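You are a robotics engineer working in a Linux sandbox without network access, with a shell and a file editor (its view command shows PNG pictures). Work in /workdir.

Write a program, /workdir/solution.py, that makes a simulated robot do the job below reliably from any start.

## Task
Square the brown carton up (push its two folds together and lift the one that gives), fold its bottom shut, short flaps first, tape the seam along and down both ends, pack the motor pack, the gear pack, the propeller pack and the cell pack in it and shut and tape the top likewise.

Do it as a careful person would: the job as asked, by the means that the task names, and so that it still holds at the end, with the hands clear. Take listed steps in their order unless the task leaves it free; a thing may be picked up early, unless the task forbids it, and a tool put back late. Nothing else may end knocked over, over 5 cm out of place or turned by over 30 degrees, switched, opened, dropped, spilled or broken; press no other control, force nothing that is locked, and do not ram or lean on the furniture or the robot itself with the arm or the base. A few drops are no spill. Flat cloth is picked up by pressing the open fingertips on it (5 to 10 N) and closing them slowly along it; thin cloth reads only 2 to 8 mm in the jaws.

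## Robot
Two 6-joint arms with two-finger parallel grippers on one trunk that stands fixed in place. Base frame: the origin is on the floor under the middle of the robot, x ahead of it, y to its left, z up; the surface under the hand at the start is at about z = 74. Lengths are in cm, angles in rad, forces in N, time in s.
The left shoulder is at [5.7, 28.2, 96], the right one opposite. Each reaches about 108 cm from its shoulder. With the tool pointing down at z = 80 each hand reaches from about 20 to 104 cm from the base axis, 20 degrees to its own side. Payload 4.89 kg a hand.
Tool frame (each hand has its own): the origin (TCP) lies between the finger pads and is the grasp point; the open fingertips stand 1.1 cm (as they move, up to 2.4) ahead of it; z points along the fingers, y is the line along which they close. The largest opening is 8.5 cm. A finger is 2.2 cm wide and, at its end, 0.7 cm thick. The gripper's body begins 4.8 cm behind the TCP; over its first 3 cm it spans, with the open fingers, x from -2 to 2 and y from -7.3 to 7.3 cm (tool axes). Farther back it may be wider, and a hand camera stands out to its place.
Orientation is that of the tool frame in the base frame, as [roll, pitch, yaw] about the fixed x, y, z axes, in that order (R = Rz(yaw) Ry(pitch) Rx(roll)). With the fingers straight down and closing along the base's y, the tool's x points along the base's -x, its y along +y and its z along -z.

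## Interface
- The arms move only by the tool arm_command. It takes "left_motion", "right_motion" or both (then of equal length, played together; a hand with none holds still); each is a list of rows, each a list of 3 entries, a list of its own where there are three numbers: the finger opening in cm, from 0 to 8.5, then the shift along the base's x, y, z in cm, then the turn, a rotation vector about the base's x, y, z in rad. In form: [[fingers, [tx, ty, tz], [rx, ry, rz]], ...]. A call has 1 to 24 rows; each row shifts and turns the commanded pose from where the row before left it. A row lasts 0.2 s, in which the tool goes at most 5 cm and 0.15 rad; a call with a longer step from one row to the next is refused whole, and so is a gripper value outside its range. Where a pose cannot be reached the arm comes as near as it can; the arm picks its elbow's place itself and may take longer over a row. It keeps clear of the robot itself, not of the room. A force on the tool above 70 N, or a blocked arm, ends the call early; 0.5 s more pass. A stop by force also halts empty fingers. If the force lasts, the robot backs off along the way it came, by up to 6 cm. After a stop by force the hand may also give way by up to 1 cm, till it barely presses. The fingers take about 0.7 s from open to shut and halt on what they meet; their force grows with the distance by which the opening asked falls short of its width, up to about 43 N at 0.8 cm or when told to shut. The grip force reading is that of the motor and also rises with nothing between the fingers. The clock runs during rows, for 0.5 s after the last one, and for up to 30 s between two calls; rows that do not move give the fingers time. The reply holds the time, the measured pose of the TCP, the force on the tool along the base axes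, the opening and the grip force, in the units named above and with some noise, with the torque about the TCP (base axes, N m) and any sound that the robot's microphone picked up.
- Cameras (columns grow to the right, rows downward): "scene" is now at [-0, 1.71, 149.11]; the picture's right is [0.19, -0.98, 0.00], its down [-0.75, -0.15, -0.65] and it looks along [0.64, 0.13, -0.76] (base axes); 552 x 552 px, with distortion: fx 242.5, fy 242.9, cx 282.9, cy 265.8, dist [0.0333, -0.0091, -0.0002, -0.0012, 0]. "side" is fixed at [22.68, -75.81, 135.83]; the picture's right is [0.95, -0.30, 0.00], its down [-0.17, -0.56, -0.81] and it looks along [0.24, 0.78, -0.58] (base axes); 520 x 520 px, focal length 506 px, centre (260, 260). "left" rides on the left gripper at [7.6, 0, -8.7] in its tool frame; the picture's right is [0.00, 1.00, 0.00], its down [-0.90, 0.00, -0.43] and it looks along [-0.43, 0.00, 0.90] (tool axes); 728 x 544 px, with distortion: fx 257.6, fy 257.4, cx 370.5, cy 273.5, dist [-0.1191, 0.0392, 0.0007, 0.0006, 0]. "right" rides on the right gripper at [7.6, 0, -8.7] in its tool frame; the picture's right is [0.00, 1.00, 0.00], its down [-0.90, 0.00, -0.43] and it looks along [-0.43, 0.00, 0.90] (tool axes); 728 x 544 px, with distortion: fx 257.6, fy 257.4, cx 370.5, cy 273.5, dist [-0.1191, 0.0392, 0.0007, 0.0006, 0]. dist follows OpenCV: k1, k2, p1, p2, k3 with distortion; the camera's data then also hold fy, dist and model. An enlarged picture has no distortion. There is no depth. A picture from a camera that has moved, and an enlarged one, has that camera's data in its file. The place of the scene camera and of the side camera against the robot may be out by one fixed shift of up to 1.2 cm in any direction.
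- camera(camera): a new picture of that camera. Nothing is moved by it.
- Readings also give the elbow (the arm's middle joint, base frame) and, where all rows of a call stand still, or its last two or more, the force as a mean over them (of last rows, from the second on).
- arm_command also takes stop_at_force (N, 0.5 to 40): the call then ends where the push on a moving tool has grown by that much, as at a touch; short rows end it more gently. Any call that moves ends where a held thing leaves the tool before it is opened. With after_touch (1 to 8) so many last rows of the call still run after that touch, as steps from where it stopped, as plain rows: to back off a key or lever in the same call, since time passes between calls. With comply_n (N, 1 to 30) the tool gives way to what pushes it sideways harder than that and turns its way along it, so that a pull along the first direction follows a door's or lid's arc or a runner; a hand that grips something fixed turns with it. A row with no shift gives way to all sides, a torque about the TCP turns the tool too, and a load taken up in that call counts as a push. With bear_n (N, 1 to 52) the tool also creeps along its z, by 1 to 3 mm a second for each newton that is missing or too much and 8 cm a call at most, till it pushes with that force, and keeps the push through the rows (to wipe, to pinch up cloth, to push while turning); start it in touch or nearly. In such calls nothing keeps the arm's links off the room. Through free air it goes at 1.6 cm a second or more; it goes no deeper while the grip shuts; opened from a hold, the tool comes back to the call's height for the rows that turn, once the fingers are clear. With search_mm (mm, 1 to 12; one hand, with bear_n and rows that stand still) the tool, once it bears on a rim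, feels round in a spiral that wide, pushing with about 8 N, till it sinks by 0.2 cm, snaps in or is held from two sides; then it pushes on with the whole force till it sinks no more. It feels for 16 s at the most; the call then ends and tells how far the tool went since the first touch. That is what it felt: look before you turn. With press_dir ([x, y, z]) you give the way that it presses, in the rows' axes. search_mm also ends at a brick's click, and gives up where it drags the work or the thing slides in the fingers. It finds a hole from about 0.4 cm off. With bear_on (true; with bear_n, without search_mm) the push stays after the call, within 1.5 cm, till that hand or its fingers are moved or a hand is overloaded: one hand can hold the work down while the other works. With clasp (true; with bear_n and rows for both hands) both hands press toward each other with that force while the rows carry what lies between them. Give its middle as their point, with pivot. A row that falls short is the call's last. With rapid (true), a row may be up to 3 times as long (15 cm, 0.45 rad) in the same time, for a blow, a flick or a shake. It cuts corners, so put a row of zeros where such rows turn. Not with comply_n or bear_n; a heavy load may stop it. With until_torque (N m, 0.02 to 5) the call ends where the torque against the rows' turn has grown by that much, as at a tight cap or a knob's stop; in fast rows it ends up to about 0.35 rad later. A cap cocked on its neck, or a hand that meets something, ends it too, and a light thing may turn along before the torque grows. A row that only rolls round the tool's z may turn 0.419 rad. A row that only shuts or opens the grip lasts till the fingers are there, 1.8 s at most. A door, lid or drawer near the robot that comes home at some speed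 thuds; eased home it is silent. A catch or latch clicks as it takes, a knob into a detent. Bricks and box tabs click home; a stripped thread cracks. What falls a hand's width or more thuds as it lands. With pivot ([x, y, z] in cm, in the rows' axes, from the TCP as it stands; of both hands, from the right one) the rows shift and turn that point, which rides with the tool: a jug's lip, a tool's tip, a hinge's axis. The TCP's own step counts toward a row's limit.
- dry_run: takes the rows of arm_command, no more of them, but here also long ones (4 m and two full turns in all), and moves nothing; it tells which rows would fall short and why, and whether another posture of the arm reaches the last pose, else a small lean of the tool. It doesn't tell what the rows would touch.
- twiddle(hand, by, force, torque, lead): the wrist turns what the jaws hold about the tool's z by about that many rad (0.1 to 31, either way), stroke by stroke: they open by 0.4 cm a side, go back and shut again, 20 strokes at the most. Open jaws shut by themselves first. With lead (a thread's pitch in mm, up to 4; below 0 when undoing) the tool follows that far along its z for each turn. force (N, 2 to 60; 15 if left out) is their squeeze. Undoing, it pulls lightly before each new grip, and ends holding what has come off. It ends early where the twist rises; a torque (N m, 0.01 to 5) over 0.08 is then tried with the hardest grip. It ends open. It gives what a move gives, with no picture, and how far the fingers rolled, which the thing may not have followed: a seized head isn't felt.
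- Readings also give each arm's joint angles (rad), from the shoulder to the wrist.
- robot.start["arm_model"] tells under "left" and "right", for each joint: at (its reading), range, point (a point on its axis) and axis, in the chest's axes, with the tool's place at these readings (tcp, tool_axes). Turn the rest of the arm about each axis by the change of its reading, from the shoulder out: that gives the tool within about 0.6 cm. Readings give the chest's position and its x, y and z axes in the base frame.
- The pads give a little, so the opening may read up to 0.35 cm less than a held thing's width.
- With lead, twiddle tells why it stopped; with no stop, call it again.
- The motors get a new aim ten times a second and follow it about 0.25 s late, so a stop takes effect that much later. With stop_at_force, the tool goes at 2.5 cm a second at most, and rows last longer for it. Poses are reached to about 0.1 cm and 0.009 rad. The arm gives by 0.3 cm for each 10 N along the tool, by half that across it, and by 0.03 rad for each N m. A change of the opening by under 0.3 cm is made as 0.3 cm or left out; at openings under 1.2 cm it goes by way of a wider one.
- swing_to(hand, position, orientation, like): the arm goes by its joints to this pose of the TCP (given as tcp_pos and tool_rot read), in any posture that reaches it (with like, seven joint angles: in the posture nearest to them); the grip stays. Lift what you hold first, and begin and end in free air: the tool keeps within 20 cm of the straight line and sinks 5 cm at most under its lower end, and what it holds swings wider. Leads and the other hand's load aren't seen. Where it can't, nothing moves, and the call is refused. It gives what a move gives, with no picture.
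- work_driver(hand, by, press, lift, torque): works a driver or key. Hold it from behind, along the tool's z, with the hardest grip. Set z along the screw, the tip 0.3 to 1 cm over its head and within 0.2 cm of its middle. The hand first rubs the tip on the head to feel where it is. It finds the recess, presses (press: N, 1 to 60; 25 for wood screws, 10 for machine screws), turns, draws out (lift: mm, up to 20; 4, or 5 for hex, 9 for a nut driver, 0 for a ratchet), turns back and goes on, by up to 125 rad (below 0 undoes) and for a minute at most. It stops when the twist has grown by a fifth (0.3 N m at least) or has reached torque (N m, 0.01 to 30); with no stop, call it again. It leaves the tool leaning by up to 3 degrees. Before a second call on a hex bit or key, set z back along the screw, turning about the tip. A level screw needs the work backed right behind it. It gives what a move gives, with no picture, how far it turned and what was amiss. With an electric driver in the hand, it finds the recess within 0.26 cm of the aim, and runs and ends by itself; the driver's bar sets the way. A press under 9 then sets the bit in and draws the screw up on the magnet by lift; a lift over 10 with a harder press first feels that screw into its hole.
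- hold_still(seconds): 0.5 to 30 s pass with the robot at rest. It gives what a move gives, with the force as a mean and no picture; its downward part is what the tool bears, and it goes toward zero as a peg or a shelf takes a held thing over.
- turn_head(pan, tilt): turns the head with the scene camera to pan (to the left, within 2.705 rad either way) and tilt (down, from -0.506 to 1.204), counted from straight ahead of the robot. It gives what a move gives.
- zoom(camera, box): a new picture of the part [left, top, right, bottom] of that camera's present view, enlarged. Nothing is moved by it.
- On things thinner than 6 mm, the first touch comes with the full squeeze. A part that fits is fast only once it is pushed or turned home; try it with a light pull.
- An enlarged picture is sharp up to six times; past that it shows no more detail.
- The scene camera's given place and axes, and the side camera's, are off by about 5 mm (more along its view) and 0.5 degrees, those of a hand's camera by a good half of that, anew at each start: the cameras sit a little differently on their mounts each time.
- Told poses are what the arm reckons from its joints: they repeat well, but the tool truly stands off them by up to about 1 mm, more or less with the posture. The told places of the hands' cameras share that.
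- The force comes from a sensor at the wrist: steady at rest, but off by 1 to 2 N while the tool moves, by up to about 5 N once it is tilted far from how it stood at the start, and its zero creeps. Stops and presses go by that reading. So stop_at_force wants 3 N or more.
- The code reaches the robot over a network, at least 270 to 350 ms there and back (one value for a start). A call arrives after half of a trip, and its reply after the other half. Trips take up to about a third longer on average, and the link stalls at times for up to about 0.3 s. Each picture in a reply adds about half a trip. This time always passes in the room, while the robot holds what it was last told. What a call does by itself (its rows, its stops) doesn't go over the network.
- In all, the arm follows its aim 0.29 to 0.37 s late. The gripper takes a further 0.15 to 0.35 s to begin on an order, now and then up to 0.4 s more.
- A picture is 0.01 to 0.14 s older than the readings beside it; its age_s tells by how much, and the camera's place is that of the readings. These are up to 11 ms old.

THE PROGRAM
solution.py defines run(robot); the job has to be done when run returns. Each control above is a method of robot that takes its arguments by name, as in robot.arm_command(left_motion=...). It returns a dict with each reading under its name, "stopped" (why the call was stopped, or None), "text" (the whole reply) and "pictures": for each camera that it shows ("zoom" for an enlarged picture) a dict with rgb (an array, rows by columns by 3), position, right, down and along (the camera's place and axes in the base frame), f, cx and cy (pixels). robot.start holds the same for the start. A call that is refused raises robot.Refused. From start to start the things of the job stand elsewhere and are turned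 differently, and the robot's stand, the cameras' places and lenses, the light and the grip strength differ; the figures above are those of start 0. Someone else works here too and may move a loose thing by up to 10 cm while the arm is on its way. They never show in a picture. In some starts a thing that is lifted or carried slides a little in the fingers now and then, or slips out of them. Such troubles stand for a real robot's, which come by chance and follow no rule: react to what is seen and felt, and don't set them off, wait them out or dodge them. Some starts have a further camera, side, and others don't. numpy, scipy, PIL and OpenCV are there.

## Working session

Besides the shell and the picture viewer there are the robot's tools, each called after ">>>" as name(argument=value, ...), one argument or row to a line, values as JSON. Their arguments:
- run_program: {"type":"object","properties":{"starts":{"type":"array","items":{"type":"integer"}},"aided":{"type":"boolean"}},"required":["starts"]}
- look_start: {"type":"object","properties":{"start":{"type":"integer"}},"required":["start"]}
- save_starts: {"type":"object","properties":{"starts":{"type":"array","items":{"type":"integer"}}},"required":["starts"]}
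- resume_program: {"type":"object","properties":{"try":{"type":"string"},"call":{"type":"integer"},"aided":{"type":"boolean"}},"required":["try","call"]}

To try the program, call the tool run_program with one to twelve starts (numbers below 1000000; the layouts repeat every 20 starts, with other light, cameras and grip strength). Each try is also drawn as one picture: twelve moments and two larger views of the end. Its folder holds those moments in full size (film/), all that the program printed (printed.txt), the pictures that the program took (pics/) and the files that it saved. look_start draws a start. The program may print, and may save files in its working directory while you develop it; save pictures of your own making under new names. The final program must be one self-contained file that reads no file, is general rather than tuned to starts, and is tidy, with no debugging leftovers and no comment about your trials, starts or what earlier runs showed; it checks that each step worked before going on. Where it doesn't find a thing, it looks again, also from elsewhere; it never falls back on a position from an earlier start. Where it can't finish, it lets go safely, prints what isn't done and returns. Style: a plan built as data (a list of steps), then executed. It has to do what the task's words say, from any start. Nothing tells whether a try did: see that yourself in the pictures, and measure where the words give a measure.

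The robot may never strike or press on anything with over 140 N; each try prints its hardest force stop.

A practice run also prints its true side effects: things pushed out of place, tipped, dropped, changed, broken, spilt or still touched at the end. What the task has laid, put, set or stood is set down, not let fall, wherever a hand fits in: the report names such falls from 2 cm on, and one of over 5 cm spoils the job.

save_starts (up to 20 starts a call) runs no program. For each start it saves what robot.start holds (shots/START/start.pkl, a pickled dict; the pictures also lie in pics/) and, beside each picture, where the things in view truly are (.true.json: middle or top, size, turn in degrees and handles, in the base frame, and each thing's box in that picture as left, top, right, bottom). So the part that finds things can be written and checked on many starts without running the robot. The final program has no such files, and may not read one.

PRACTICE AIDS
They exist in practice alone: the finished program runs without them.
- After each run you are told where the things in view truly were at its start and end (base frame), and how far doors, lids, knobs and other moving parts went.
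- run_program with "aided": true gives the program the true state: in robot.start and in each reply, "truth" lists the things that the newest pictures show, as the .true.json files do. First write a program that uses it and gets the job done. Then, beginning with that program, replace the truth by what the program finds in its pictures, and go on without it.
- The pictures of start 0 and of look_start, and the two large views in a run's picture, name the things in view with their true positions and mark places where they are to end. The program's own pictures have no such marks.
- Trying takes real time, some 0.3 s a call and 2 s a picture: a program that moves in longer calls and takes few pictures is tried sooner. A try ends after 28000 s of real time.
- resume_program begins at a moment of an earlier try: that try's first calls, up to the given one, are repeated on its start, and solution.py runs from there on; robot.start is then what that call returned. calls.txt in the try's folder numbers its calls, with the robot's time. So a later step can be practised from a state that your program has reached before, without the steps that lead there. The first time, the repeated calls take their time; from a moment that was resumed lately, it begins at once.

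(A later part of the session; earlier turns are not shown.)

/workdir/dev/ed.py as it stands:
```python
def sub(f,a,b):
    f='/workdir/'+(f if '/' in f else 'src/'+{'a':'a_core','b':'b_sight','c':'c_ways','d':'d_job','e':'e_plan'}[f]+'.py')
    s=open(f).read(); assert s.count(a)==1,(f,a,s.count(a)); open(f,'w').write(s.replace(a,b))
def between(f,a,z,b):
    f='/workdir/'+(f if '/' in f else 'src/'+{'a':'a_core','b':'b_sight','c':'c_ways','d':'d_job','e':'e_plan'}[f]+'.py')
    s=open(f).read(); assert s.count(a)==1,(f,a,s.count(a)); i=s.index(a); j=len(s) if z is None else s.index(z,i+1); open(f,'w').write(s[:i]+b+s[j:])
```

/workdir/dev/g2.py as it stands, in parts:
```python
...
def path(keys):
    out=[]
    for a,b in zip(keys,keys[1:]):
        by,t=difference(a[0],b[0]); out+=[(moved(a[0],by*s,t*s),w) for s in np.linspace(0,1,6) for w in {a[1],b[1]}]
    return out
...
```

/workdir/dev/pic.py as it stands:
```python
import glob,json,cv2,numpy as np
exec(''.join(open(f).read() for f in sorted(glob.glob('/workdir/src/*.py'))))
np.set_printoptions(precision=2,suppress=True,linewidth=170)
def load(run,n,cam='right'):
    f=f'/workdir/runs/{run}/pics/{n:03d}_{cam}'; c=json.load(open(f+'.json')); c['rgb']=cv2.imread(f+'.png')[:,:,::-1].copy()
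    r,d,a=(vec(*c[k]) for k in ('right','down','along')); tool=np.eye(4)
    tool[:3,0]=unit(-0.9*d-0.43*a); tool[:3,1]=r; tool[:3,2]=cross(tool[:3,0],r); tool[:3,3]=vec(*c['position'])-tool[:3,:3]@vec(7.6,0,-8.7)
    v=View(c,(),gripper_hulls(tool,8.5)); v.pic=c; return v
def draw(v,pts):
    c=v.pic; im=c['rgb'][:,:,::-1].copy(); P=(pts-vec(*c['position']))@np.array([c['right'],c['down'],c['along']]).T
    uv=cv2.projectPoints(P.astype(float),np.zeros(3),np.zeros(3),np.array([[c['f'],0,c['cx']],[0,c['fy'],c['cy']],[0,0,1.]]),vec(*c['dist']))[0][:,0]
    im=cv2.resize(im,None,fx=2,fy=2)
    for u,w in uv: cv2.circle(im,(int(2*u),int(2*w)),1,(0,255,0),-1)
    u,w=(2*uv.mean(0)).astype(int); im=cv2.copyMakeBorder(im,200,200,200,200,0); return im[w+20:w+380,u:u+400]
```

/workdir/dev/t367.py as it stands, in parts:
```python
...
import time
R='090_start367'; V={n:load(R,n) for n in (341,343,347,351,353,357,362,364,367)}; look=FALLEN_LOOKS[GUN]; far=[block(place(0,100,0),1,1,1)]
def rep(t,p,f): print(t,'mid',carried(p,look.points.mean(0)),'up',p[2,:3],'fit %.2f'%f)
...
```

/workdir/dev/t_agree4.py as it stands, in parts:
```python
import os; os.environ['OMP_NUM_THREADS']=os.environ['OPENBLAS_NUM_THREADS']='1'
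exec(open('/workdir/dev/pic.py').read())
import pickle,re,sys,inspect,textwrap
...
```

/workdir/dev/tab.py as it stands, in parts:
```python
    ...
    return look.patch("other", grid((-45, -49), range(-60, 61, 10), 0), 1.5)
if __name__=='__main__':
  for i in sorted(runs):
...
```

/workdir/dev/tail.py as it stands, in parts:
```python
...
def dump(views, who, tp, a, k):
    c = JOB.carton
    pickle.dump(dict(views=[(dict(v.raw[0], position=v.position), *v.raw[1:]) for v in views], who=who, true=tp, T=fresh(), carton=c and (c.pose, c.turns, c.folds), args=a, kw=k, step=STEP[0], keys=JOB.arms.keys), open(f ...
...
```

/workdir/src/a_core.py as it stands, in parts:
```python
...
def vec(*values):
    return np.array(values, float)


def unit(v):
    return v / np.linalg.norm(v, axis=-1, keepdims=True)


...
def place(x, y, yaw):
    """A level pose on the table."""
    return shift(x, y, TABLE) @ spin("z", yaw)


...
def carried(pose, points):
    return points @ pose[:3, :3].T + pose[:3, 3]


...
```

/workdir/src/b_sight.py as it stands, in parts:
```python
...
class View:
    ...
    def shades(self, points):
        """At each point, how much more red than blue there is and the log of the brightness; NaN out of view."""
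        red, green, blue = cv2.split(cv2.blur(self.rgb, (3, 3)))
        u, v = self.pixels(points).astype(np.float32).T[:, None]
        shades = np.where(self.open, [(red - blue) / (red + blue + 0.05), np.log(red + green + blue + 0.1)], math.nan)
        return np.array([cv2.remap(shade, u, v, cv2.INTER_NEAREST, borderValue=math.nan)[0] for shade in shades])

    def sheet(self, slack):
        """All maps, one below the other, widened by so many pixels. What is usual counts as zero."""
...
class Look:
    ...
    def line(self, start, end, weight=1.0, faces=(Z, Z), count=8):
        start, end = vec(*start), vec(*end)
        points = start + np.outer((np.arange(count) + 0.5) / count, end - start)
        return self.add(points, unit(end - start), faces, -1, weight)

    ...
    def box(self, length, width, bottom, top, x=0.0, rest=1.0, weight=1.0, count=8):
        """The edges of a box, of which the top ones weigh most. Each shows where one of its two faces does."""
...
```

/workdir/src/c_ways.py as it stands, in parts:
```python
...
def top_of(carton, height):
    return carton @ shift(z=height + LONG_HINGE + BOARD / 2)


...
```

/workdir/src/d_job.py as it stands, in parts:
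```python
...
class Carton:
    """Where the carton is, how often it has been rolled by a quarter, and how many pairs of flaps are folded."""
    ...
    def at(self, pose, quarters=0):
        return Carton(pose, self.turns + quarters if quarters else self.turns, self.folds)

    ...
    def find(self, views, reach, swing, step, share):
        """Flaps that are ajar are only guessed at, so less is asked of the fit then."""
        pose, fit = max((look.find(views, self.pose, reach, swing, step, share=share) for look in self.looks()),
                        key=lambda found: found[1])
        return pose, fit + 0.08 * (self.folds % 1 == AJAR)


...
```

View /workdir/pics/m.png

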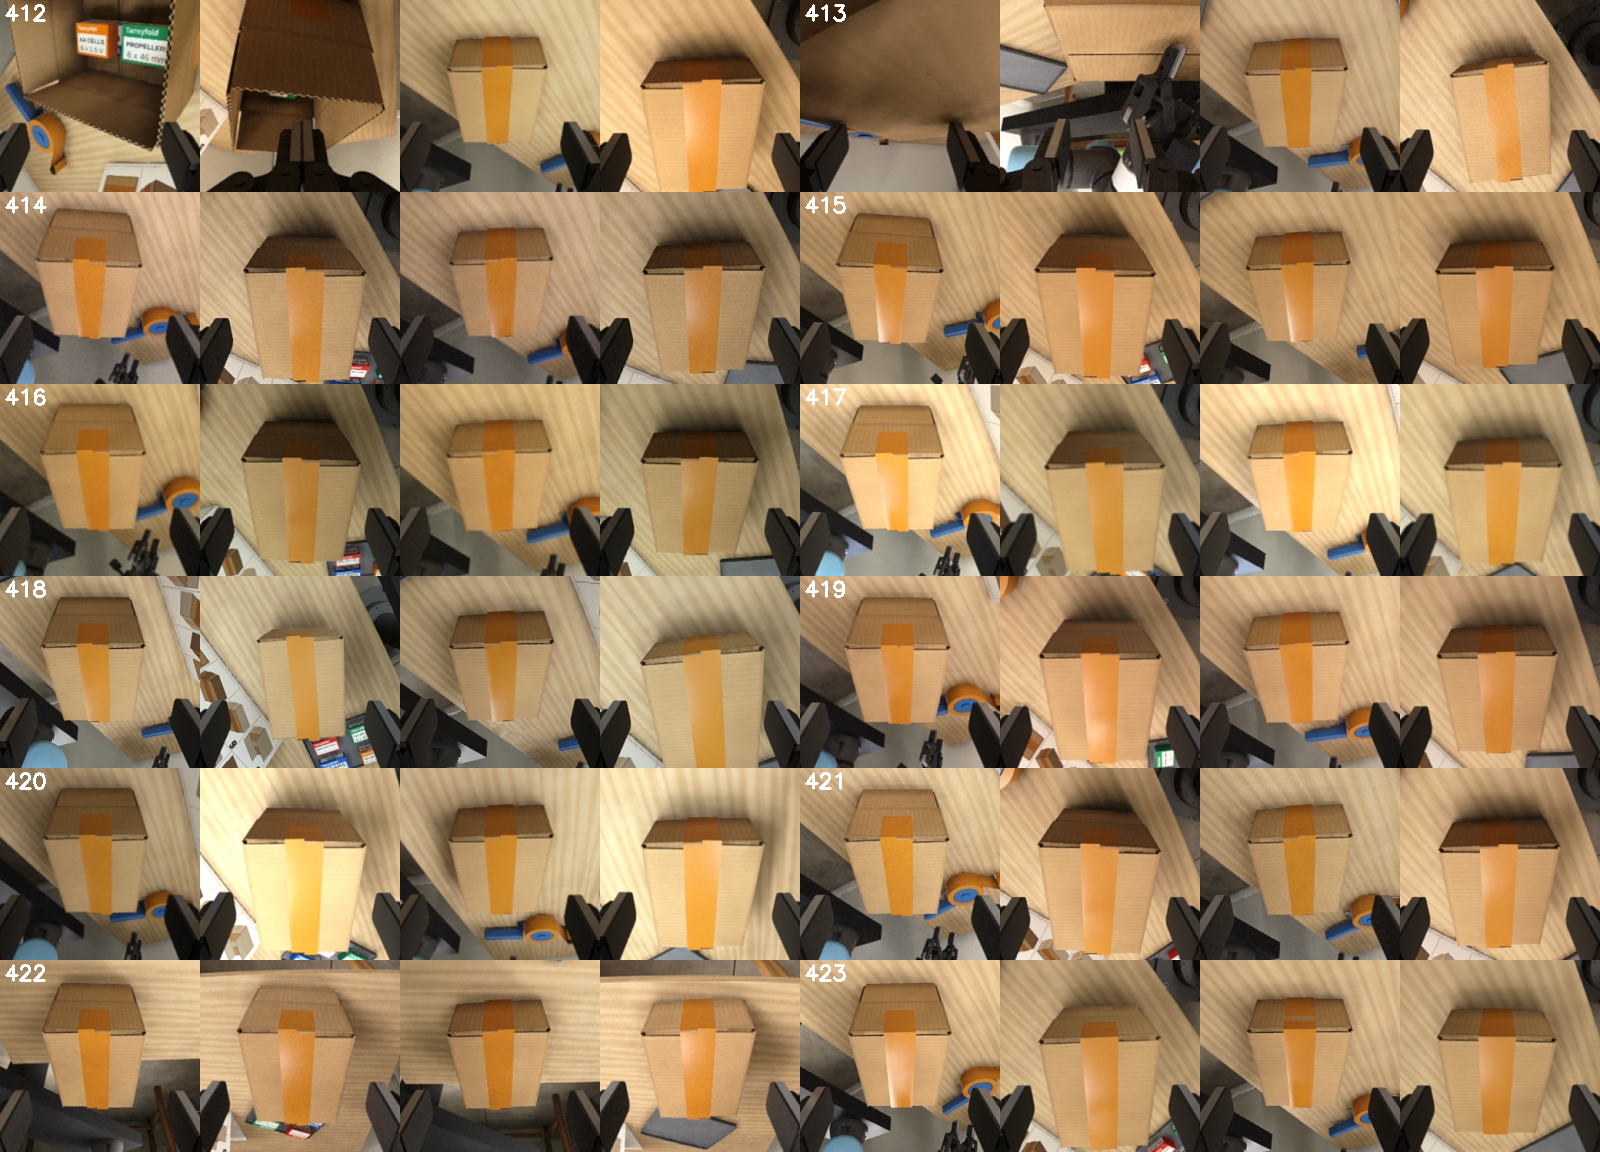

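View /workdir/runs/099_start423/film.png

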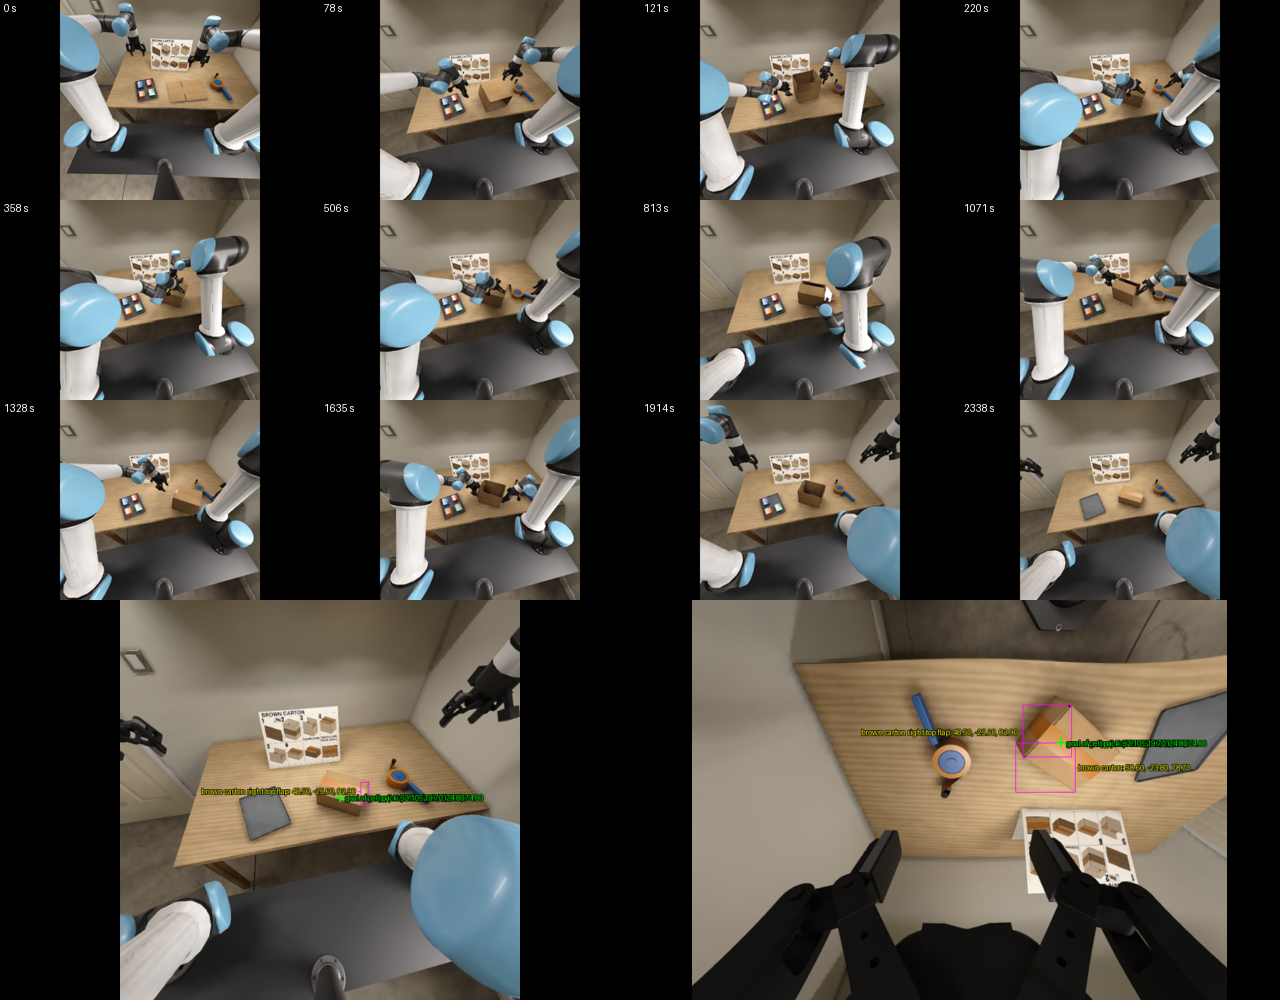

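```bash
cd /workdir && python3 dev/sheet.py 099 | head -2 && python3 - <<'EOF'
import cv2,numpy as np,subprocess,re,ast
out=subprocess.run('python3 dev/sheet.py 099',shell=True,capture_output=True,text=True).stdout.splitlines()
def crop(run,n,cam,box=(230,60,510,340),s=400):
    im=cv2.imread(f'runs/{run}/pics/{n}_{cam}.png')[box[1]:box[3],box[0]:box[2]]
    im=cv2.resize(im,(s,s),interpolation=cv2.INTER_CUBIC); cv2.putText(im,f'{run[-3:]} {n}',(4,20),0,0.6,(255,255,255),2); return im
row=[]
for l in out[:2]:
    run,ps=l.split(' ',1); ps=ast.literal_eval(ps); a,b=next(p for p in ps if int(p[0])>140)
    row+=[crop(run,a,'left'),crop(run,b,'right')]
R='099_start423'
row2=[crop(R,'548','left'),crop(R,'848','left'),crop(R,'848','left',(320,110,420,210)),crop(R,'850','right')]
cv2.imwrite('pics/m.png',np.vstack([np.hstack(row),np.hstack(row2)]))
EOF
sed -n '/    def tape(self)/,/    # ---- packing/p' src/d_job.py | tail -n +16
```

```text
099_start412 [('163', '166'), ('331', '333'), ('428', '430')]
099_start413 [('216', '218'), ('384', '386'), ('455', '457')]
        height = roller.at[1]
        arms.press("left", 13, self.unloaded)
        roller.move((-11.3, height + 0.2, 45), (-12.4, height - 0.1, 40),
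                    (-WALL - 1.4, 0.2, 36), (-WALL - 1.4, -1.2, 35))
        roller.tape_wall(-1, -1.2, -TAPE_LEG, 35)
        roller.cut()
        arms.follow({"left": [raised(arms.keys["left"], 2), raised(backed(arms.keys["left"], 8), 6)]})
        self.unloaded = None
        if roller.parted:
            raise Failure("the strip has parted on the seam")

    def check_tape(self):
        """Each hand looks at its half of the seam and at its end wall. Tape differs from card in hue, or it gleams."""
        top = top_of(self.carton.pose, self.carton.height)
        for hand in HANDS:
            end = END[hand]
            point, bearing = carried(top, vec(16 * end, 0, -1)), yaw_of(top) + 90 - 90 * end
            views = self.go_and_view([hand], point, 24, [bearing], 12, (12, 10))
            if not views:
                raise Failure(f"the {hand} hand has no room to look at it")
            top = top_of(self.carton.find(views, 3, 8, 0.8, 0.15)[0], self.carton.height)
            for part, points in (("seam", [(end * x, 0, 0) for x in (1, 3.5, 6, 8.5)]),
                                 ("end", [(end * 10.7, 0, -z) for z in (2.2, 3.1, 4)])):
                left, *lane, right = (views[0].shades(carried(top, np.array(points) + Y * y))
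                                      for y in (-5, -1.6, -0.8, 0, 0.8, 1.6, 5))
                redder, brighter = (np.array(lane) - (left + right) / 2).transpose(1, 0, 2)
                if np.any((abs(redder) + np.maximum(0, brighter) > 0.06).sum(0) < 2):
                    raise Failure(f"the tape is missing on the {hand} {part}")

    # ---- packing
```

View /workdir/pics/m.png

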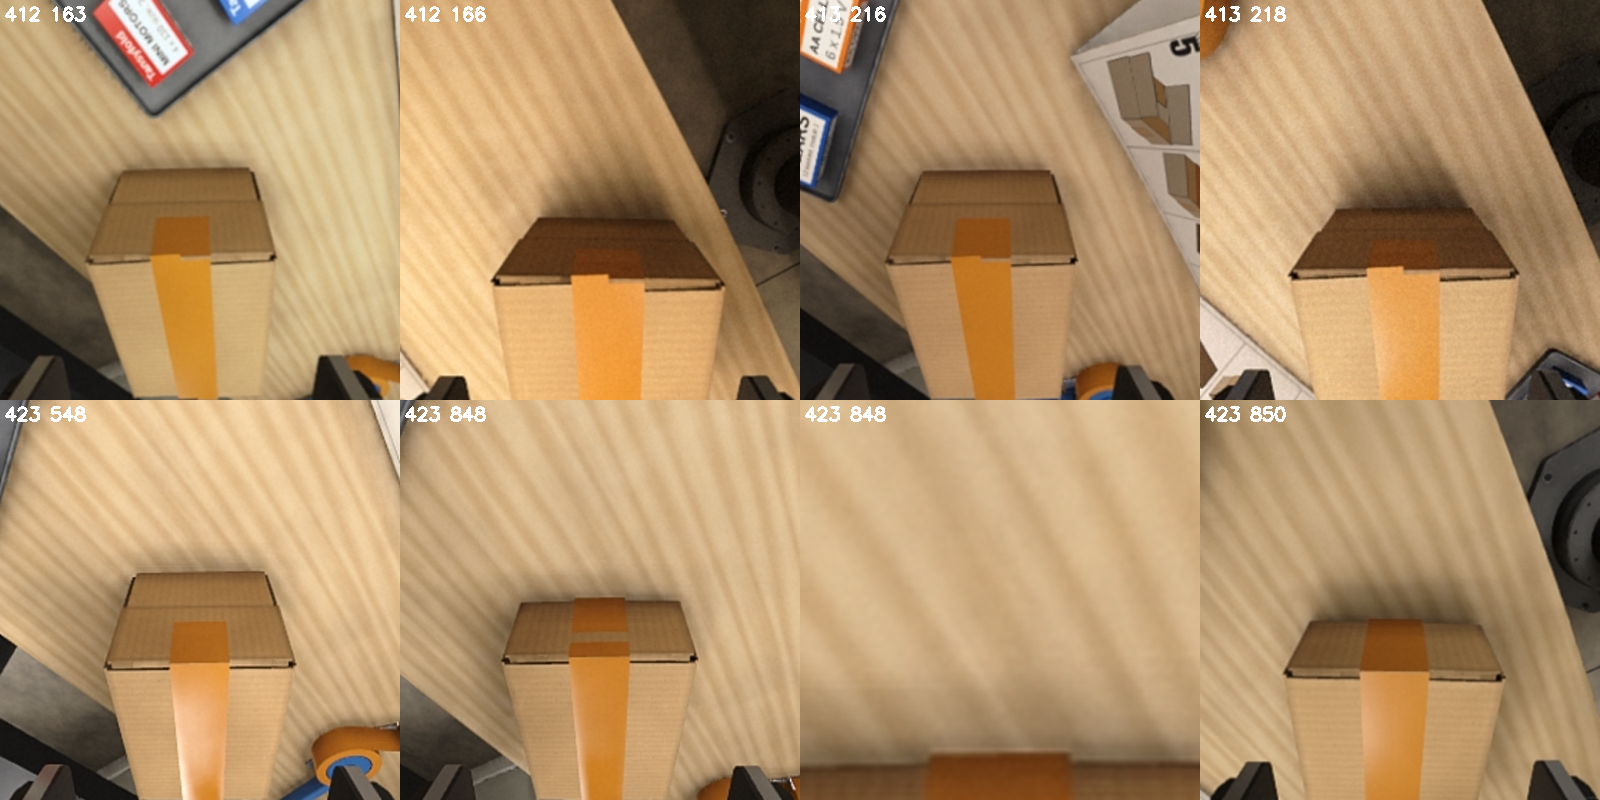

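```bash
cd /workdir && cat dev/sheet.py | head -30; grep -n "^END\|^TAPE_LEG\|^WALL\|^UPRIGHT\|UPRIGHT =" src/*.py; grep -n "def shades" -A10 src/b_sight.py; sed -n '/^class Roller/,/^class Job/p' src/d_job.py
```

```text
"""sheet.py RUN : for each start of a run, the hand cameras' tape pictures (bottom, top) and the end view"""
import sys,glob,json,cv2,numpy as np,os
rows=[]
for d in sorted(x for r in sys.argv[1:] for x in glob.glob(f'/workdir/runs/{r}*')):
    P=[(int(os.path.basename(f).split('_')[0]),os.path.basename(f).split('_')[1][:-4],f) for f in glob.glob(d+'/pics/*.png')]; P.sort()
    def cam(f): return json.load(open(f[:-4]+'.json'))
    pairs=[]
    for a,b in zip(P,P[1:]):
        if (a[1],b[1])==('left','right') and b[0]-a[0]>1:
            A,B=cam(a[2]),cam(b[2]); g=np.linalg.norm(np.array(A['position'])-B['position'])
            if 30<g<75 and abs(A['position'][2]-B['position'][2])<12 and max(A['position'][2],B['position'][2])<126: pairs.append((a[2],b[2]))
    print(os.path.basename(d),[(os.path.basename(a)[:3],os.path.basename(b)[:3]) for a,b in pairs])
    fs=[*(pairs[-2] if len(pairs)>1 else (None,None)),*pairs[-1]] if pairs else [None]*4
    T=[cv2.resize(cv2.imread(f)[150:400,240:500],(200,192),interpolation=cv2.INTER_AREA) if f else np.zeros((192,200,3),np.uint8) for f in fs]
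    cv2.putText(T[0],d.split('start')[1],(4,20),0,0.7,(255,255,255),2); rows.append(np.hstack(T))
if len(rows)>4:
    if len(rows)%2: rows.append(rows[0]*0)
    rows=[np.hstack(rows[i:i+2]) for i in range(0,len(rows),2)]
cv2.imwrite('/workdir/pics/m.png',np.vstack(rows))
src/c_ways.py:8:END = {"left": 1, "right": -1}
src/c_ways.py:11:LYING, BOTTOM_UP, UPRIGHT = 7.85, 12.15, 4.73    # the height of the walls' middle
src/c_ways.py:194:TAPE_LEG = 5.8
src/c_ways.py:195:WALL = HALF_LENGTH + BOARD / 2 + ROLLER_RADIUS
91:    def shades(self, points):
92-        """At each point, how much more red than blue there is and the log of the brightness; NaN out of view."""
93-        red, green, blue = cv2.split(cv2.blur(self.rgb, (3, 3)))
94-        u, v = self.pixels(points).astype(np.float32).T[:, None]
95-        shades = np.where(self.open, [(red - blue) / (red + blue + 0.05), np.log(red + green + blue + 0.1)], math.nan)
96-        return np.array([cv2.remap(shade, u, v, cv2.INTER_NEAREST, borderValue=math.nan)[0] for shade in shades])
97-
98-    def sheet(self, slack):
99-        """All maps, one below the other, widened by so many pixels. What is usual counts as zero."""
100-        edges, colours = self.edges, self.colours
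101-        if slack >= 1:
class Roller:
    """Leads the gun by what its roller feels. A station is (x, z, pitch) in the frame of the carton's top.

    The tape sticks where the roller bears on it with some 4 N, and is heard to rip off the roll then.
    """

    def __init__(self, arms, top, grasp):
        self.arms, self.top, self.grasp = arms, top, grasp
        self.at, self.free, self.parted = None, np.zeros(3), False

    def move(self, *stations, step=0.8):
        self.arms.follow({"right": [taping_key(self.top, self.grasp, *at) for at in stations]}, step, 0.07)
        self.at = vec(*stations[-1])

    def push(self, normal):
        """The force with which a face bears on the roller; its normal is given as (x, z)."""
        return ((self.arms.force("right") - self.free) @ self.top[:3, :3])[::2] @ normal

    def corrected(self, station, normal, force, stiffness):
        """The station, set deeper or less deep by what the push now lacks."""
        return vec(*station) - np.append(normal, 0) * np.clip((force - self.push(normal)) / stiffness, -0.35, 0.35)

    def settle(self, normal, force, stiffness):
        """Goes deeper till the push is there, or till a fair push grows no more because the carton gives way."""
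        last = -math.inf
        for _ in range(12):
            push = self.push(normal)
            if push > force - 1 or 3.5 < push < last + 0.2:
                return
            self.move(self.corrected(self.at, normal, force, stiffness))
            last = push
        raise Failure("the roller found nothing firm to bear on")

    def tape_wall(self, end, start, stop, pitch):
        """Begins in the air, off the end wall."""
        normal, self.free = vec(end, 0), self.arms.force("right")
        for force in (6, 7.5, 9):
            self.arms.sounds.clear()
            self.move((end * (WALL + 0.3), start, pitch))
            self.settle(normal, force, 9)
            for z in np.linspace(start, stop, 4)[1:]:
                self.move(self.corrected((self.at[0], z, pitch), normal, force, 25))
            if "rip" in self.arms.sounds:
                return
            self.move((end * (WALL + 1), stop, pitch), (end * (WALL + 1), start, pitch), step=1.5)
        raise Failure("the tape did not take hold on the carton's end")

    def climb(self):
        """Goes on up the first wall and over its edge; higher if the roller catches there."""
        for z in np.arange(ROLLER_RADIUS + 0.5, 4, 0.5):
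            self.move((self.at[0], z, 93), (HALF_LENGTH - 0.5, z, 90))
            if self.push(vec(1, 0)) < 2.5:
                return
        raise Failure("the roller did not get over the carton's edge")

    def tape_top(self, *stations):
        normal = vec(0, 1)
        self.arms.sounds.clear()
        for x, pitch in stations:
            self.settle(normal, 6.5, 25)
            self.move(self.corrected((x, self.at[1], pitch), normal, 9, 45), step=1.0)
        self.parted |= "snap" in self.arms.sounds
        if "rip" not in self.arms.sounds:
            raise Failure("the tape did not stick to the flaps")

    def cut(self):
        """Steepens the gun till its blade parts the tape, and takes it off the carton."""
        x, z, _ = self.at
        del self.arms.sounds[:-1]    # only the last sound tells whether the strip still hangs on the roll
        for pitch in (43, 49, 55, 61, 68):
            self.move((x - (pitch - 43) / 25, z, pitch))
            if "snap" in self.arms.sounds:
                self.move((x - 3, z, pitch), (x - 4, 4, 55), step=2.5)
                return
        raise Failure("the tape was not cut")


# ------------------------------------------------------------------ the job

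HOME = {"left": (shift(42, 36, 120) @ leaning(180, 15), OPEN), "right": (shift(40, -48, 120) @ leaning(180, 15), OPEN)}
LIKE, FAINTLY_LIKE = 0.28, 0.18    # the least fit of a look that counts as the thing
TIGHT = -0.6    # the least room that will do, since balls overstate the hands
STACK, OVER_FLAPS = 8.2, 19    # how high the packs may be piled, and how high they are brought in
PACK_ENDS = dict(zip(PACKS, (1, -1, 1, -1)))    # they make two piles, one toward each end of the carton
CREEP = {BOTTOM_UP: shift(-1) @ spin("z", 5), UPRIGHT: shift()}    # how the carton yields as short flaps are folded
USUAL_GRIPS, GRIP_SPREAD = (33, -10, 33, 12), (2.5, 15, 2.5, 15)
USUAL_GUN, GUN_SPREAD = (26, 0, -15), (9, 6, 30)    # the hand's lean; how the gun is drawn back and turned


def viewing_key(point, distance, bearing, lean):
    """The key from which the hand's camera sees a point from so far, beside the fingers."""
    return shift(*point) @ leaning(bearing, lean) @ shift(distance * sin(8) - 7.6, 0, 8.7 - distance * cos(8)), OPEN


def first_keys(leg):
    return {hand: keys[0] for hand, keys in leg.items()}


def lying_flat(name, pose):
    """The nearest pose in which a thing lies on the table, right side up."""
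    return place(*spot_of(pose)) @ shift(z=-FALLEN_LOOKS[name].points[:, 2].min())


def lies_flat(name, pose):
    return apart(pose, lying_flat(name, pose), 10) < 0.1


class Job:
```

```bash
cd /workdir && cat > dev/walls.py <<'EOF'
"""walls.py RUN... : the two end walls after the top's taping, flattened (12 px a cm; ticks every cm below the top)"""
import sys,os
exec(open('/workdir/dev/pic.py').read())
from multiprocessing import Pool
def last_pair(d):
    P=sorted((int(os.path.basename(f).split('_')[0]),os.path.basename(f).split('_')[1][:-4],f) for f in glob.glob(d+'/pics/*.png'))
    out=[]
    for a,b in zip(P,P[1:]):
        if (a[1],b[1])==('left','right') and b[0]-a[0]>1:
            A,B=(json.load(open(x[2][:-4]+'.json'))['position'] for x in (a,b))
            if 30<np.linalg.norm(np.array(A)-B)<75 and abs(A[2]-B[2])<12 and max(A[2],B[2])<126: out.append((a[0],b[0]))
    return out[-1]
def flat(v,top,end,k=12):
    y,z=np.meshgrid(np.arange(-5.5,5.5,1/k),np.arange(0.5,-10,-1/k)); pts=carried(top,np.stack([np.full(y.size,end*10.7),y.ravel(),z.ravel()],1))
    c=v.pic; P=(pts-vec(*c['position']))@np.array([c['right'],c['down'],c['along']]).T
    uv=cv2.projectPoints(P.astype(float),np.zeros(3),np.zeros(3),np.array([[c['f'],0,c['cx']],[0,c['fy'],c['cy']],[0,0,1.]]),vec(*c['dist']))[0][:,0].astype(np.float32).reshape(*y.shape,2)
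    im=cv2.remap(c['rgb'][:,:,::-1].copy(),uv[...,0],uv[...,1],cv2.INTER_CUBIC).astype(float)
    im=np.clip(im*170/np.median(im[20:100,:20].reshape(-1,3),0).max(),0,255).astype(np.uint8).copy()
    for cm in range(10): cv2.line(im,(0,int((cm+.5)*k)),(10 if cm%5==0 else 5,int((cm+.5)*k)),(255,255,255),1)
    return im
def work(d):
    run=os.path.basename(d); a,b=last_pair(d); V=[load(run,a,'left'),load(run,b,'right')]
    eye=[v.position for v in V]; g=eye[0]-eye[1]; yaw=np.degrees(np.arctan2(g[1],g[0])); mid=(eye[0]+eye[1])/2
    c=Carton(place(*mid[:2],yaw),3,4); c=c.at(c.find(V,10,25,1.2,0.15)[0]); ims=[]; tops=[]
    for v,end in zip(V,(1,-1)):
        top=top_of(c.find([v],3,8,0.8,0.15)[0],c.height); ims.append(flat(v,top,end)); tops.append(top)
    im=np.hstack(ims); cv2.putText(im,run.split('start')[1],(14,118),0,0.5,(255,255,255),2)
    return im,(run,a,b,tops)
if __name__=='__main__':
    D=sorted(x for r in sys.argv[1:] for x in glob.glob(f'/workdir/runs/{r}*') if '090_start367' not in x)
    R=Pool(2).map(work,D); ims=[r[0] for r in R]
    import pickle; pickle.dump([r[1] for r in R],open('/tmp/walls.pkl','wb'))
    while len(ims)%6: ims.append(ims[0]*0)
    cv2.imwrite('/workdir/pics/m.png',np.vstack([np.hstack(ims[i:i+6]) for i in range(0,len(ims),6)]))
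EOF
time OMP_NUM_THREADS=1 OPENBLAS_NUM_THREADS=1 python3 dev/walls.py 087 088 089 090 093 099
```

```text
real	1m12.408s
user	1m45.755s
sys	0m27.923s
```

View /workdir/pics/m.png

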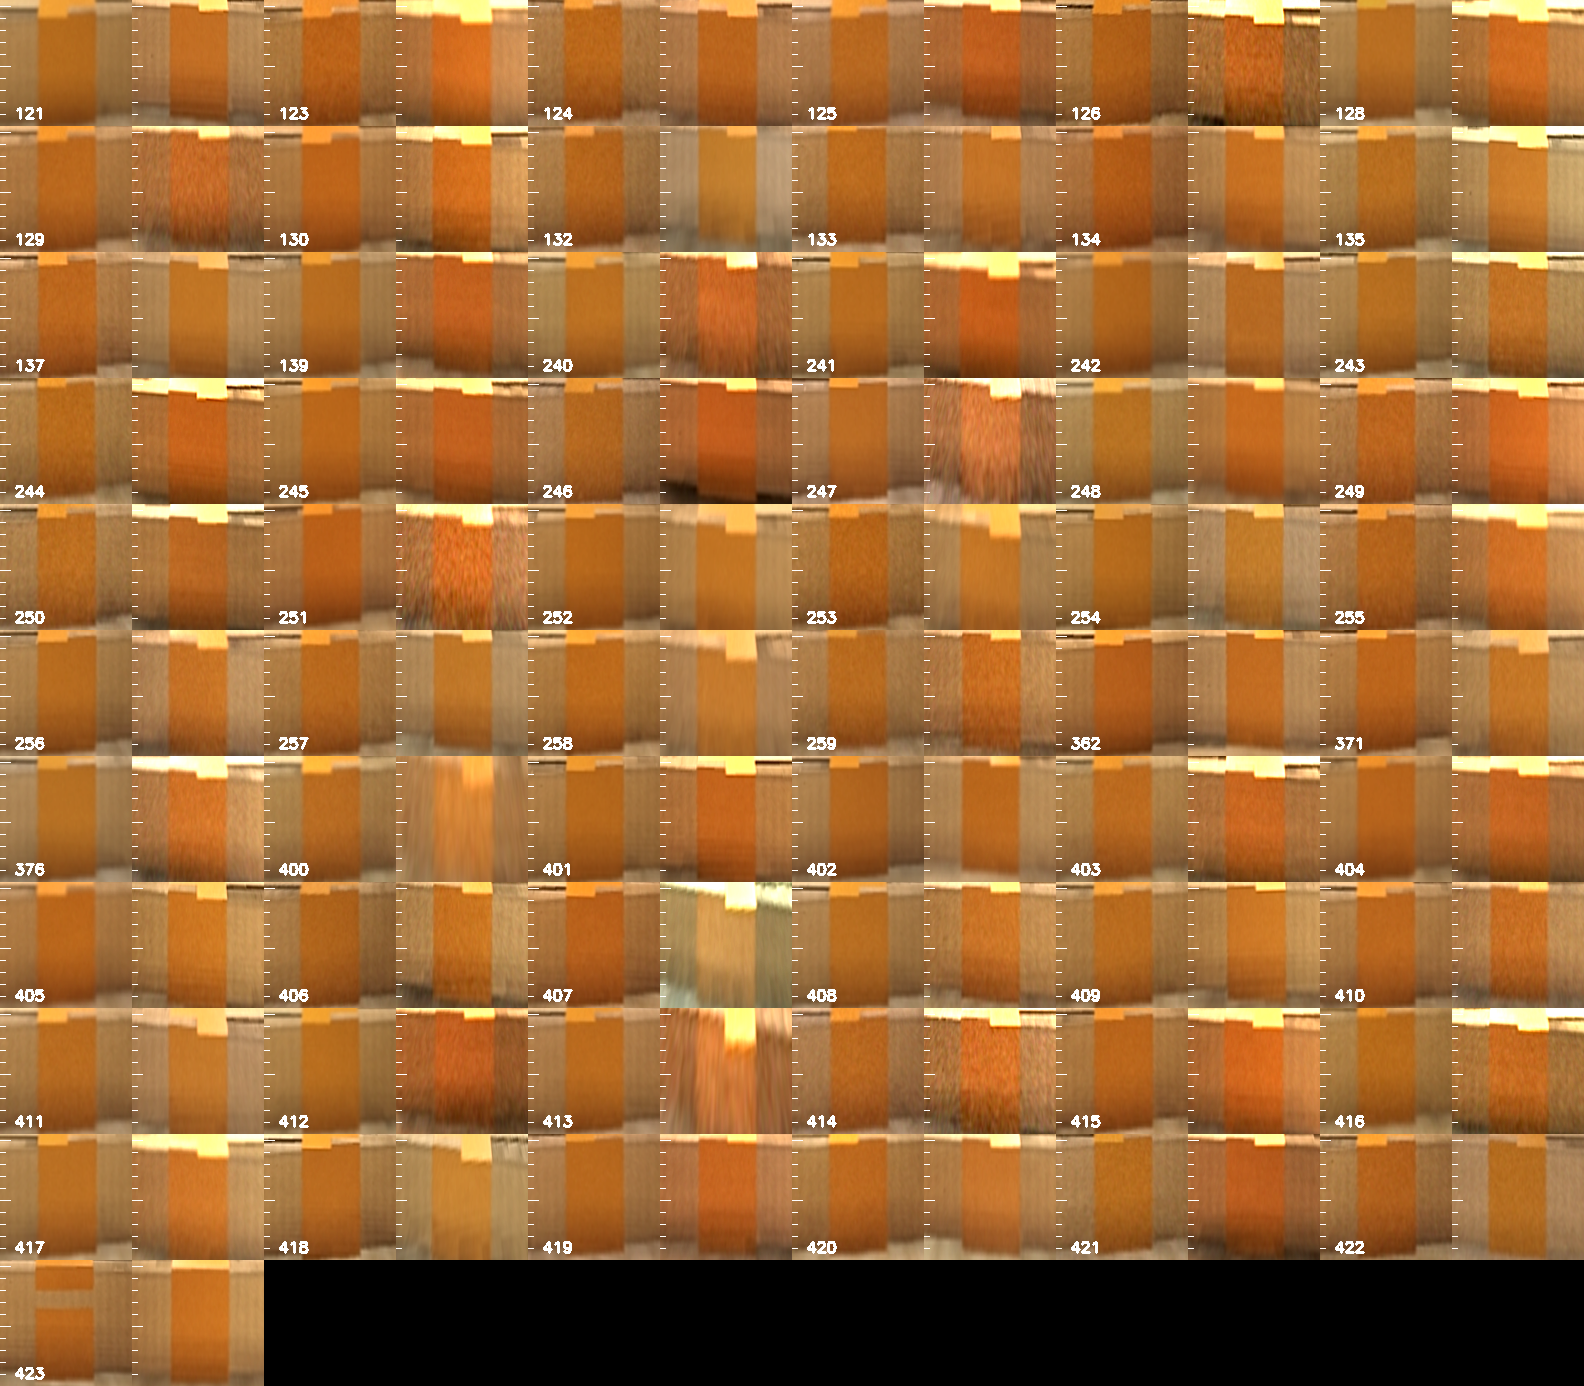

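```bash
cd /workdir && cat > dev/legs.py <<'EOF'
import sys,os,pickle
exec(open('/workdir/dev/pic.py').read())
from multiprocessing import Pool
def pairs(d):
    P=sorted((int(os.path.basename(f).split('_')[0]),os.path.basename(f).split('_')[1][:-4],f) for f in glob.glob(d+'/pics/*.png')); out=[]
    for a,b in zip(P,P[1:]):
        if (a[1],b[1])==('left','right') and b[0]-a[0]>1:
            A,B=(json.load(open(x[2][:-4]+'.json'))['position'] for x in (a,b))
            if 30<np.linalg.norm(np.array(A)-B)<75 and abs(A[2]-B[2])<12 and max(A[2],B[2])<126 and a[0]>140: out.append((a[0],b[0]))
    return out
ZS=np.arange(1,7.1,0.25)
def profile(v,top,pts):
    left,*lane,right=(v.shades(carried(top,np.array(pts)+Y*y)) for y in (-5,-1.6,-0.8,0,0.8,1.6,5))
    return np.array(lane)-(left+right)/2
def work(d):
    run=os.path.basename(d); out=[]
    for a,b in pairs(d):
        V=[load(run,a,'left'),load(run,b,'right')]; eye=[v.position for v in V]; g=eye[0]-eye[1]; yaw=np.degrees(np.arctan2(g[1],g[0])); mid=(eye[0]+eye[1])/2
        best=max(((c,*c.find(V,10,25,1.2,0.15)) for c in (Carton(place(*mid[:2],yaw),3,4),Carton(place(*mid[:2],yaw),1,2))),key=lambda e:e[2])
        if best[2]<0.25: continue
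        c=best[0].at(best[1])
        for v,end in zip(V,(1,-1)):
            top=top_of(c.find([v],3,8,0.8,0.15)[0],c.height)
            out.append((run,a,c.turns,end,profile(v,top,[(end*10.7,0,-z) for z in ZS]),profile(v,top,[(end*x,0,0) for x in np.arange(0.5,9.6,0.5)])))
    return out
if __name__=='__main__':
    D=sorted(x for r in sys.argv[1:] for x in glob.glob(f'/workdir/runs/{r}*'))
    pickle.dump([e for r in Pool(2).map(work,D) for e in r],open('/tmp/legs.pkl','wb'))
EOF
OMP_NUM_THREADS=1 OPENBLAS_NUM_THREADS=1 python3 dev/legs.py 087 088 089 090 093 099 && python3 - <<'EOF'
import pickle,numpy as np
np.set_printoptions(precision=2,suppress=True,linewidth=200)
E=pickle.load(open('/tmp/legs.pkl','rb')); ZS=np.arange(1,7.1,0.25)
def score(p): return np.sort(abs(p[:,0])+np.maximum(0,p[:,1]),0)[-2]
for e in E:
    if '423' in e[0] and e[2]==3 and e[3]==1: print('423 score',score(e[4])[:16]); print('redder',np.median(e[4][:,0],0)[:16]); print('brighter',np.median(e[4][:,1],0)[:16])
for end in (1,-1):
    L=[]
    for e in E:
        if e[2]==1 and e[3]==end:
            r=np.median(e[4][:,0],0); m=np.median(r[4:10]); L.append((ZS[np.flatnonzero(r>m/2).max()],e[0][-3:]))
    print('bottom leg, end',end,len(L),np.percentile([l for l,_ in L],[0,5,25,50,75,100]),sorted(L)[:4])
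EOF
python3 - <<'EOF'
import cv2
im=cv2.imread('/workdir/runs/099_start423/pics/000_right.png'); cv2.imwrite('/workdir/pics/m.png',im)
EOF
ls pics | grep -i leaf
```

```text
423 score [0.29 0.3  0.29 0.24 0.16 0.1  0.08 0.07 0.08 0.09 0.15 0.23 0.26 0.27 0.26 0.26]
redder [ 0.29  0.29  0.29  0.23  0.15  0.02 -0.   -0.01  0.    0.03  0.12  0.23  0.26  0.27  0.26  0.26]
brighter [-0.11 -0.13 -0.14 -0.09 -0.03  0.06  0.06  0.06  0.07  0.06 -0.01 -0.06 -0.07 -0.08 -0.06 -0.04]
bottom leg, end 1 60 [5.75 5.75 6.   6.   6.   6.5 ] [(np.float64(5.75), '124'), (np.float64(5.75), '133'), (np.float64(5.75), '137'), (np.float64(5.75), '139')]
bottom leg, end -1 60 [5.5  5.75 6.   6.5  6.75 7.  ] [(np.float64(5.5), '402'), (np.float64(5.75), '246'), (np.float64(5.75), '248'), (np.float64(5.75), '251')]
```

```bash
cd /workdir && python3 - <<'EOF'
import pickle,numpy as np
np.set_printoptions(precision=2,suppress=True,linewidth=200)
E=pickle.load(open('/tmp/legs.pkl','rb')); ZS=np.arange(1,7.1,0.25)
sel=[i for i,z in enumerate(ZS) if z in (2,2.5,3,3.5,4,4.5)]
def low(name,f,n=7):
    L=sorted((round(float(f(e)),2),e[0][-3:],e[2],e[3]) for e in E); print(name,len(L),'median',L[len(L)//2][0],L[:n])
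sec=lambda a:np.sort(a,0)[-2]
low('end now  ',lambda e:sec(abs(e[4][:,0])+np.maximum(0,e[4][:,1]))[sel].min())
low('end hue  ',lambda e:sec(abs(e[4][:,0]))[sel].min())
for d in (0.05,0.1):
    low(f'end -{d} ',lambda e:sec(abs(e[4][:,0])+np.maximum(0,e[4][:,1]-d))[sel].min())
    low(f'seam -{d}',lambda e:sec(abs(e[5][:,0])+np.maximum(0,e[5][:,1]-d))[[1,6,11,16]].min())
low('seam now ',lambda e:sec(abs(e[5][:,0])+np.maximum(0,e[5][:,1]))[[1,6,11,16]].min())
low('seam all ',lambda e:sec(abs(e[5][:,0])+np.maximum(0,e[5][:,1]))[1:17:2].min())
print('nan',sum(np.isnan(e[4][:,:,sel]).any() for e in E),sum(np.isnan(e[5]).any() for e in E))
EOF
```

```text
end now   242 median nan [(0.16, '245', 3, -1), (0.17, '125', 1, -1), (0.17, '125', 3, -1), (0.17, '129', 1, -1), (0.17, '129', 3, -1), (0.17, '139', 3, -1), (0.17, '245', 1, -1)]
end hue   242 median nan [(0.11, '247', 3, -1), (0.13, '129', 1, -1), (0.14, '125', 1, -1), (0.14, '240', 1, -1), (0.14, '240', 3, -1), (0.14, '245', 1, -1), (0.14, '247', 1, -1)]
end -0.05  242 median nan [(0.14, '125', 1, -1), (0.14, '245', 1, -1), (0.15, '129', 1, -1), (0.16, '125', 3, -1), (0.16, '129', 3, -1), (0.16, '240', 1, -1), (0.16, '240', 3, -1)]
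seam -0.05 242 median nan [(0.03, '132', 3, 1), (0.08, '134', 3, 1), (0.09, '252', 3, 1), (0.11, '134', 1, 1), (0.13, '252', 1, 1), (0.14, '250', 1, -1), (0.14, '252', 3, -1)]
end -0.1  242 median nan [(0.13, '129', 1, -1), (0.14, '125', 1, -1), (0.14, '240', 1, -1), (0.14, '240', 3, -1), (0.14, '245', 1, -1), (0.15, '247', 3, -1), (0.16, '125', 3, -1)]
seam -0.1 242 median nan [(0.01, '132', 3, 1), (0.08, '134', 3, 1), (0.09, '252', 3, 1), (0.11, '134', 1, 1), (0.11, '254', 1, 1), (0.12, '246', 3, -1), (0.13, '252', 1, 1)]
seam now  242 median nan [(0.08, '132', 3, 1), (0.1, '252', 3, 1), (0.11, '134', 1, 1), (0.13, '134', 3, 1), (0.14, '252', 1, 1), (0.14, '254', 1, 1), (0.15, '126', 3, -1)]
seam all  242 median nan [(0.08, '132', 3, 1), (0.1, '252', 3, 1), (0.11, '134', 1, 1), (0.12, '134', 3, 1), (0.14, '246', 3, -1), (0.14, '250', 1, -1), (0.14, '252', 1, 1)]
nan 2 2
```

```bash
cd /workdir && python3 - <<'EOF'
import pickle,numpy as np
E=pickle.load(open('/tmp/legs.pkl','rb')); ZS=np.arange(1,7.1,0.25)
sel=[i for i,z in enumerate(ZS) if z in (2,2.5,3,3.5,4,4.5)]
print('nan:',[(e[0],e[1],e[2],e[3]) for e in E if np.isnan(e[4][:,:,sel]).any()]); E=[e for e in E if not np.isnan(e[4][:,:,sel]).any()]
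def low(name,f,n=6):
    L=sorted((round(float(f(e)),2),e[0][-3:],e[2],e[3]) for e in E); print(name,len(L),'median',L[len(L)//2][0],L[:n])
sec=lambda a:np.sort(a,0)[-2]
low('end now  ',lambda e:sec(abs(e[4][:,0])+np.maximum(0,e[4][:,1]))[sel].min())
low('end hue  ',lambda e:sec(abs(e[4][:,0]))[sel].min())
low('seam all ',lambda e:sec(abs(e[5][:,0])+np.maximum(0,e[5][:,1]))[1:17:2].min())
EOF
```

```text
nan: [('089_start251', 176, 3, 1), ('089_start251', 176, 3, -1)]
end now   240 median 0.26 [(0.08, '423', 3, 1), (0.16, '245', 3, -1), (0.16, '420', 1, -1), (0.17, '125', 1, -1), (0.17, '125', 3, -1), (0.17, '129', 1, -1)]
end hue   240 median 0.26 [(0.0, '423', 3, 1), (0.1, '413', 3, -1), (0.11, '247', 3, -1), (0.11, '412', 1, -1), (0.12, '407', 3, -1), (0.12, '412', 3, -1)]
seam all  240 median 0.23 [(0.08, '132', 3, 1), (0.1, '252', 3, 1), (0.1, '423', 1, 1), (0.11, '134', 1, 1), (0.11, '406', 1, 1), (0.11, '406', 3, 1)]
```

```bash
cd /workdir && python3 - <<'EOF'
exec(open('/workdir/dev/ed.py').read())
sub('d','''            for part, points in (("seam", [(end * x, 0, 0) for x in (1, 3.5, 6, 8.5)]),
                                 ("end", [(end * 10.7, 0, -z) for z in (2.2, 3.1, 4)])):
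''','''            for part, least_gleam, points in (("seam", 0, [(end * x, 0, 0) for x in np.linspace(1, 8.5, 7)]),
                                              ("end", 0.1, [(end * 10.7, 0, -z) for z in np.linspace(2, 4.5, 6)])):
''')
sub('d','np.maximum(0, brighter) > 0.06','np.maximum(0, brighter - least_gleam) > 0.06')
EOF
python3 - <<'EOF'
import pickle,numpy as np,cv2
E=pickle.load(open('/tmp/legs.pkl','rb')); ZS=np.arange(1,7.1,0.25)
sel=[i for i,z in enumerate(ZS) if z in (2,2.5,3,3.5,4,4.5)]
bad=lambda p,g:np.any((abs(p[:,0])+np.maximum(0,p[:,1]-g)>0.06).sum(0)<2)
print([(e[0],e[1],e[2],e[3]) for e in E if bad(e[4][:,:,sel],0.1) or bad(e[5][:,:,1:17],0)])
exec(open('/workdir/dev/pic.py').read())
import os
best=None
for f in glob.glob('/workdir/runs/099_start417/pics/*_[lr]*.png'):
    c=json.load(open(f[:-4]+'.json')); d=vec(80.5,-27.5,87.3)-c['position']; s=(unit(d)@c['along'])**3*unit(d)[0]/np.linalg.norm(d)
    if best is None or s>best[0]: best=s,f
print(best)
EOF
ls start0/pics pics | head -40 | tr '\n' ' '; ls runs | head -5 | tr '\n' ' '; ls runs/00[1-3]*/pics | grep zoom | grep png | head
```

```text
[('089_start251', 176, 3, 1), ('089_start251', 176, 3, -1), ('099_start423', 848, 3, 1)]
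(np.float64(0.01451419933965046), '/workdir/runs/099_start417/pics/000_right.png')
pics: all0.png all1.png m.png m2.png  start0/pics: 000_left.json 000_left.png 000_right.json 000_right.png 000_scene.json 000_scene.png 000_side.json 000_side.png 002_start0 003_start17 004_start17 005_start17 006_start17 001_zoom.png
002_zoom.png
003_zoom.png
004_zoom.png
003_zoom.png
007_zoom.png
011_zoom.png
015_zoom.png
019_zoom.png
```

```bash
cd /workdir && python3 - <<'EOF'
import cv2,numpy as np,glob
A=[cv2.resize(cv2.imread(f),(450,400)) for f in sorted(glob.glob('runs/002_start0/pics/*zoom.png'))[:1]]
im=cv2.imread('runs/099_start417/pics/000_right.png'); A.append(cv2.resize(im,(535,400)))
A.append(cv2.resize(cv2.imread('runs/089_start251/pics/176_left.png'),(535,400)))
cv2.imwrite('pics/m.png',np.hstack(A)); print(sorted(glob.glob('runs/002_start0/pics/*zoom.png')))
EOF
```

```text
['runs/002_start0/pics/001_zoom.png', 'runs/002_start0/pics/002_zoom.png', 'runs/002_start0/pics/003_zoom.png', 'runs/002_start0/pics/004_zoom.png']
```

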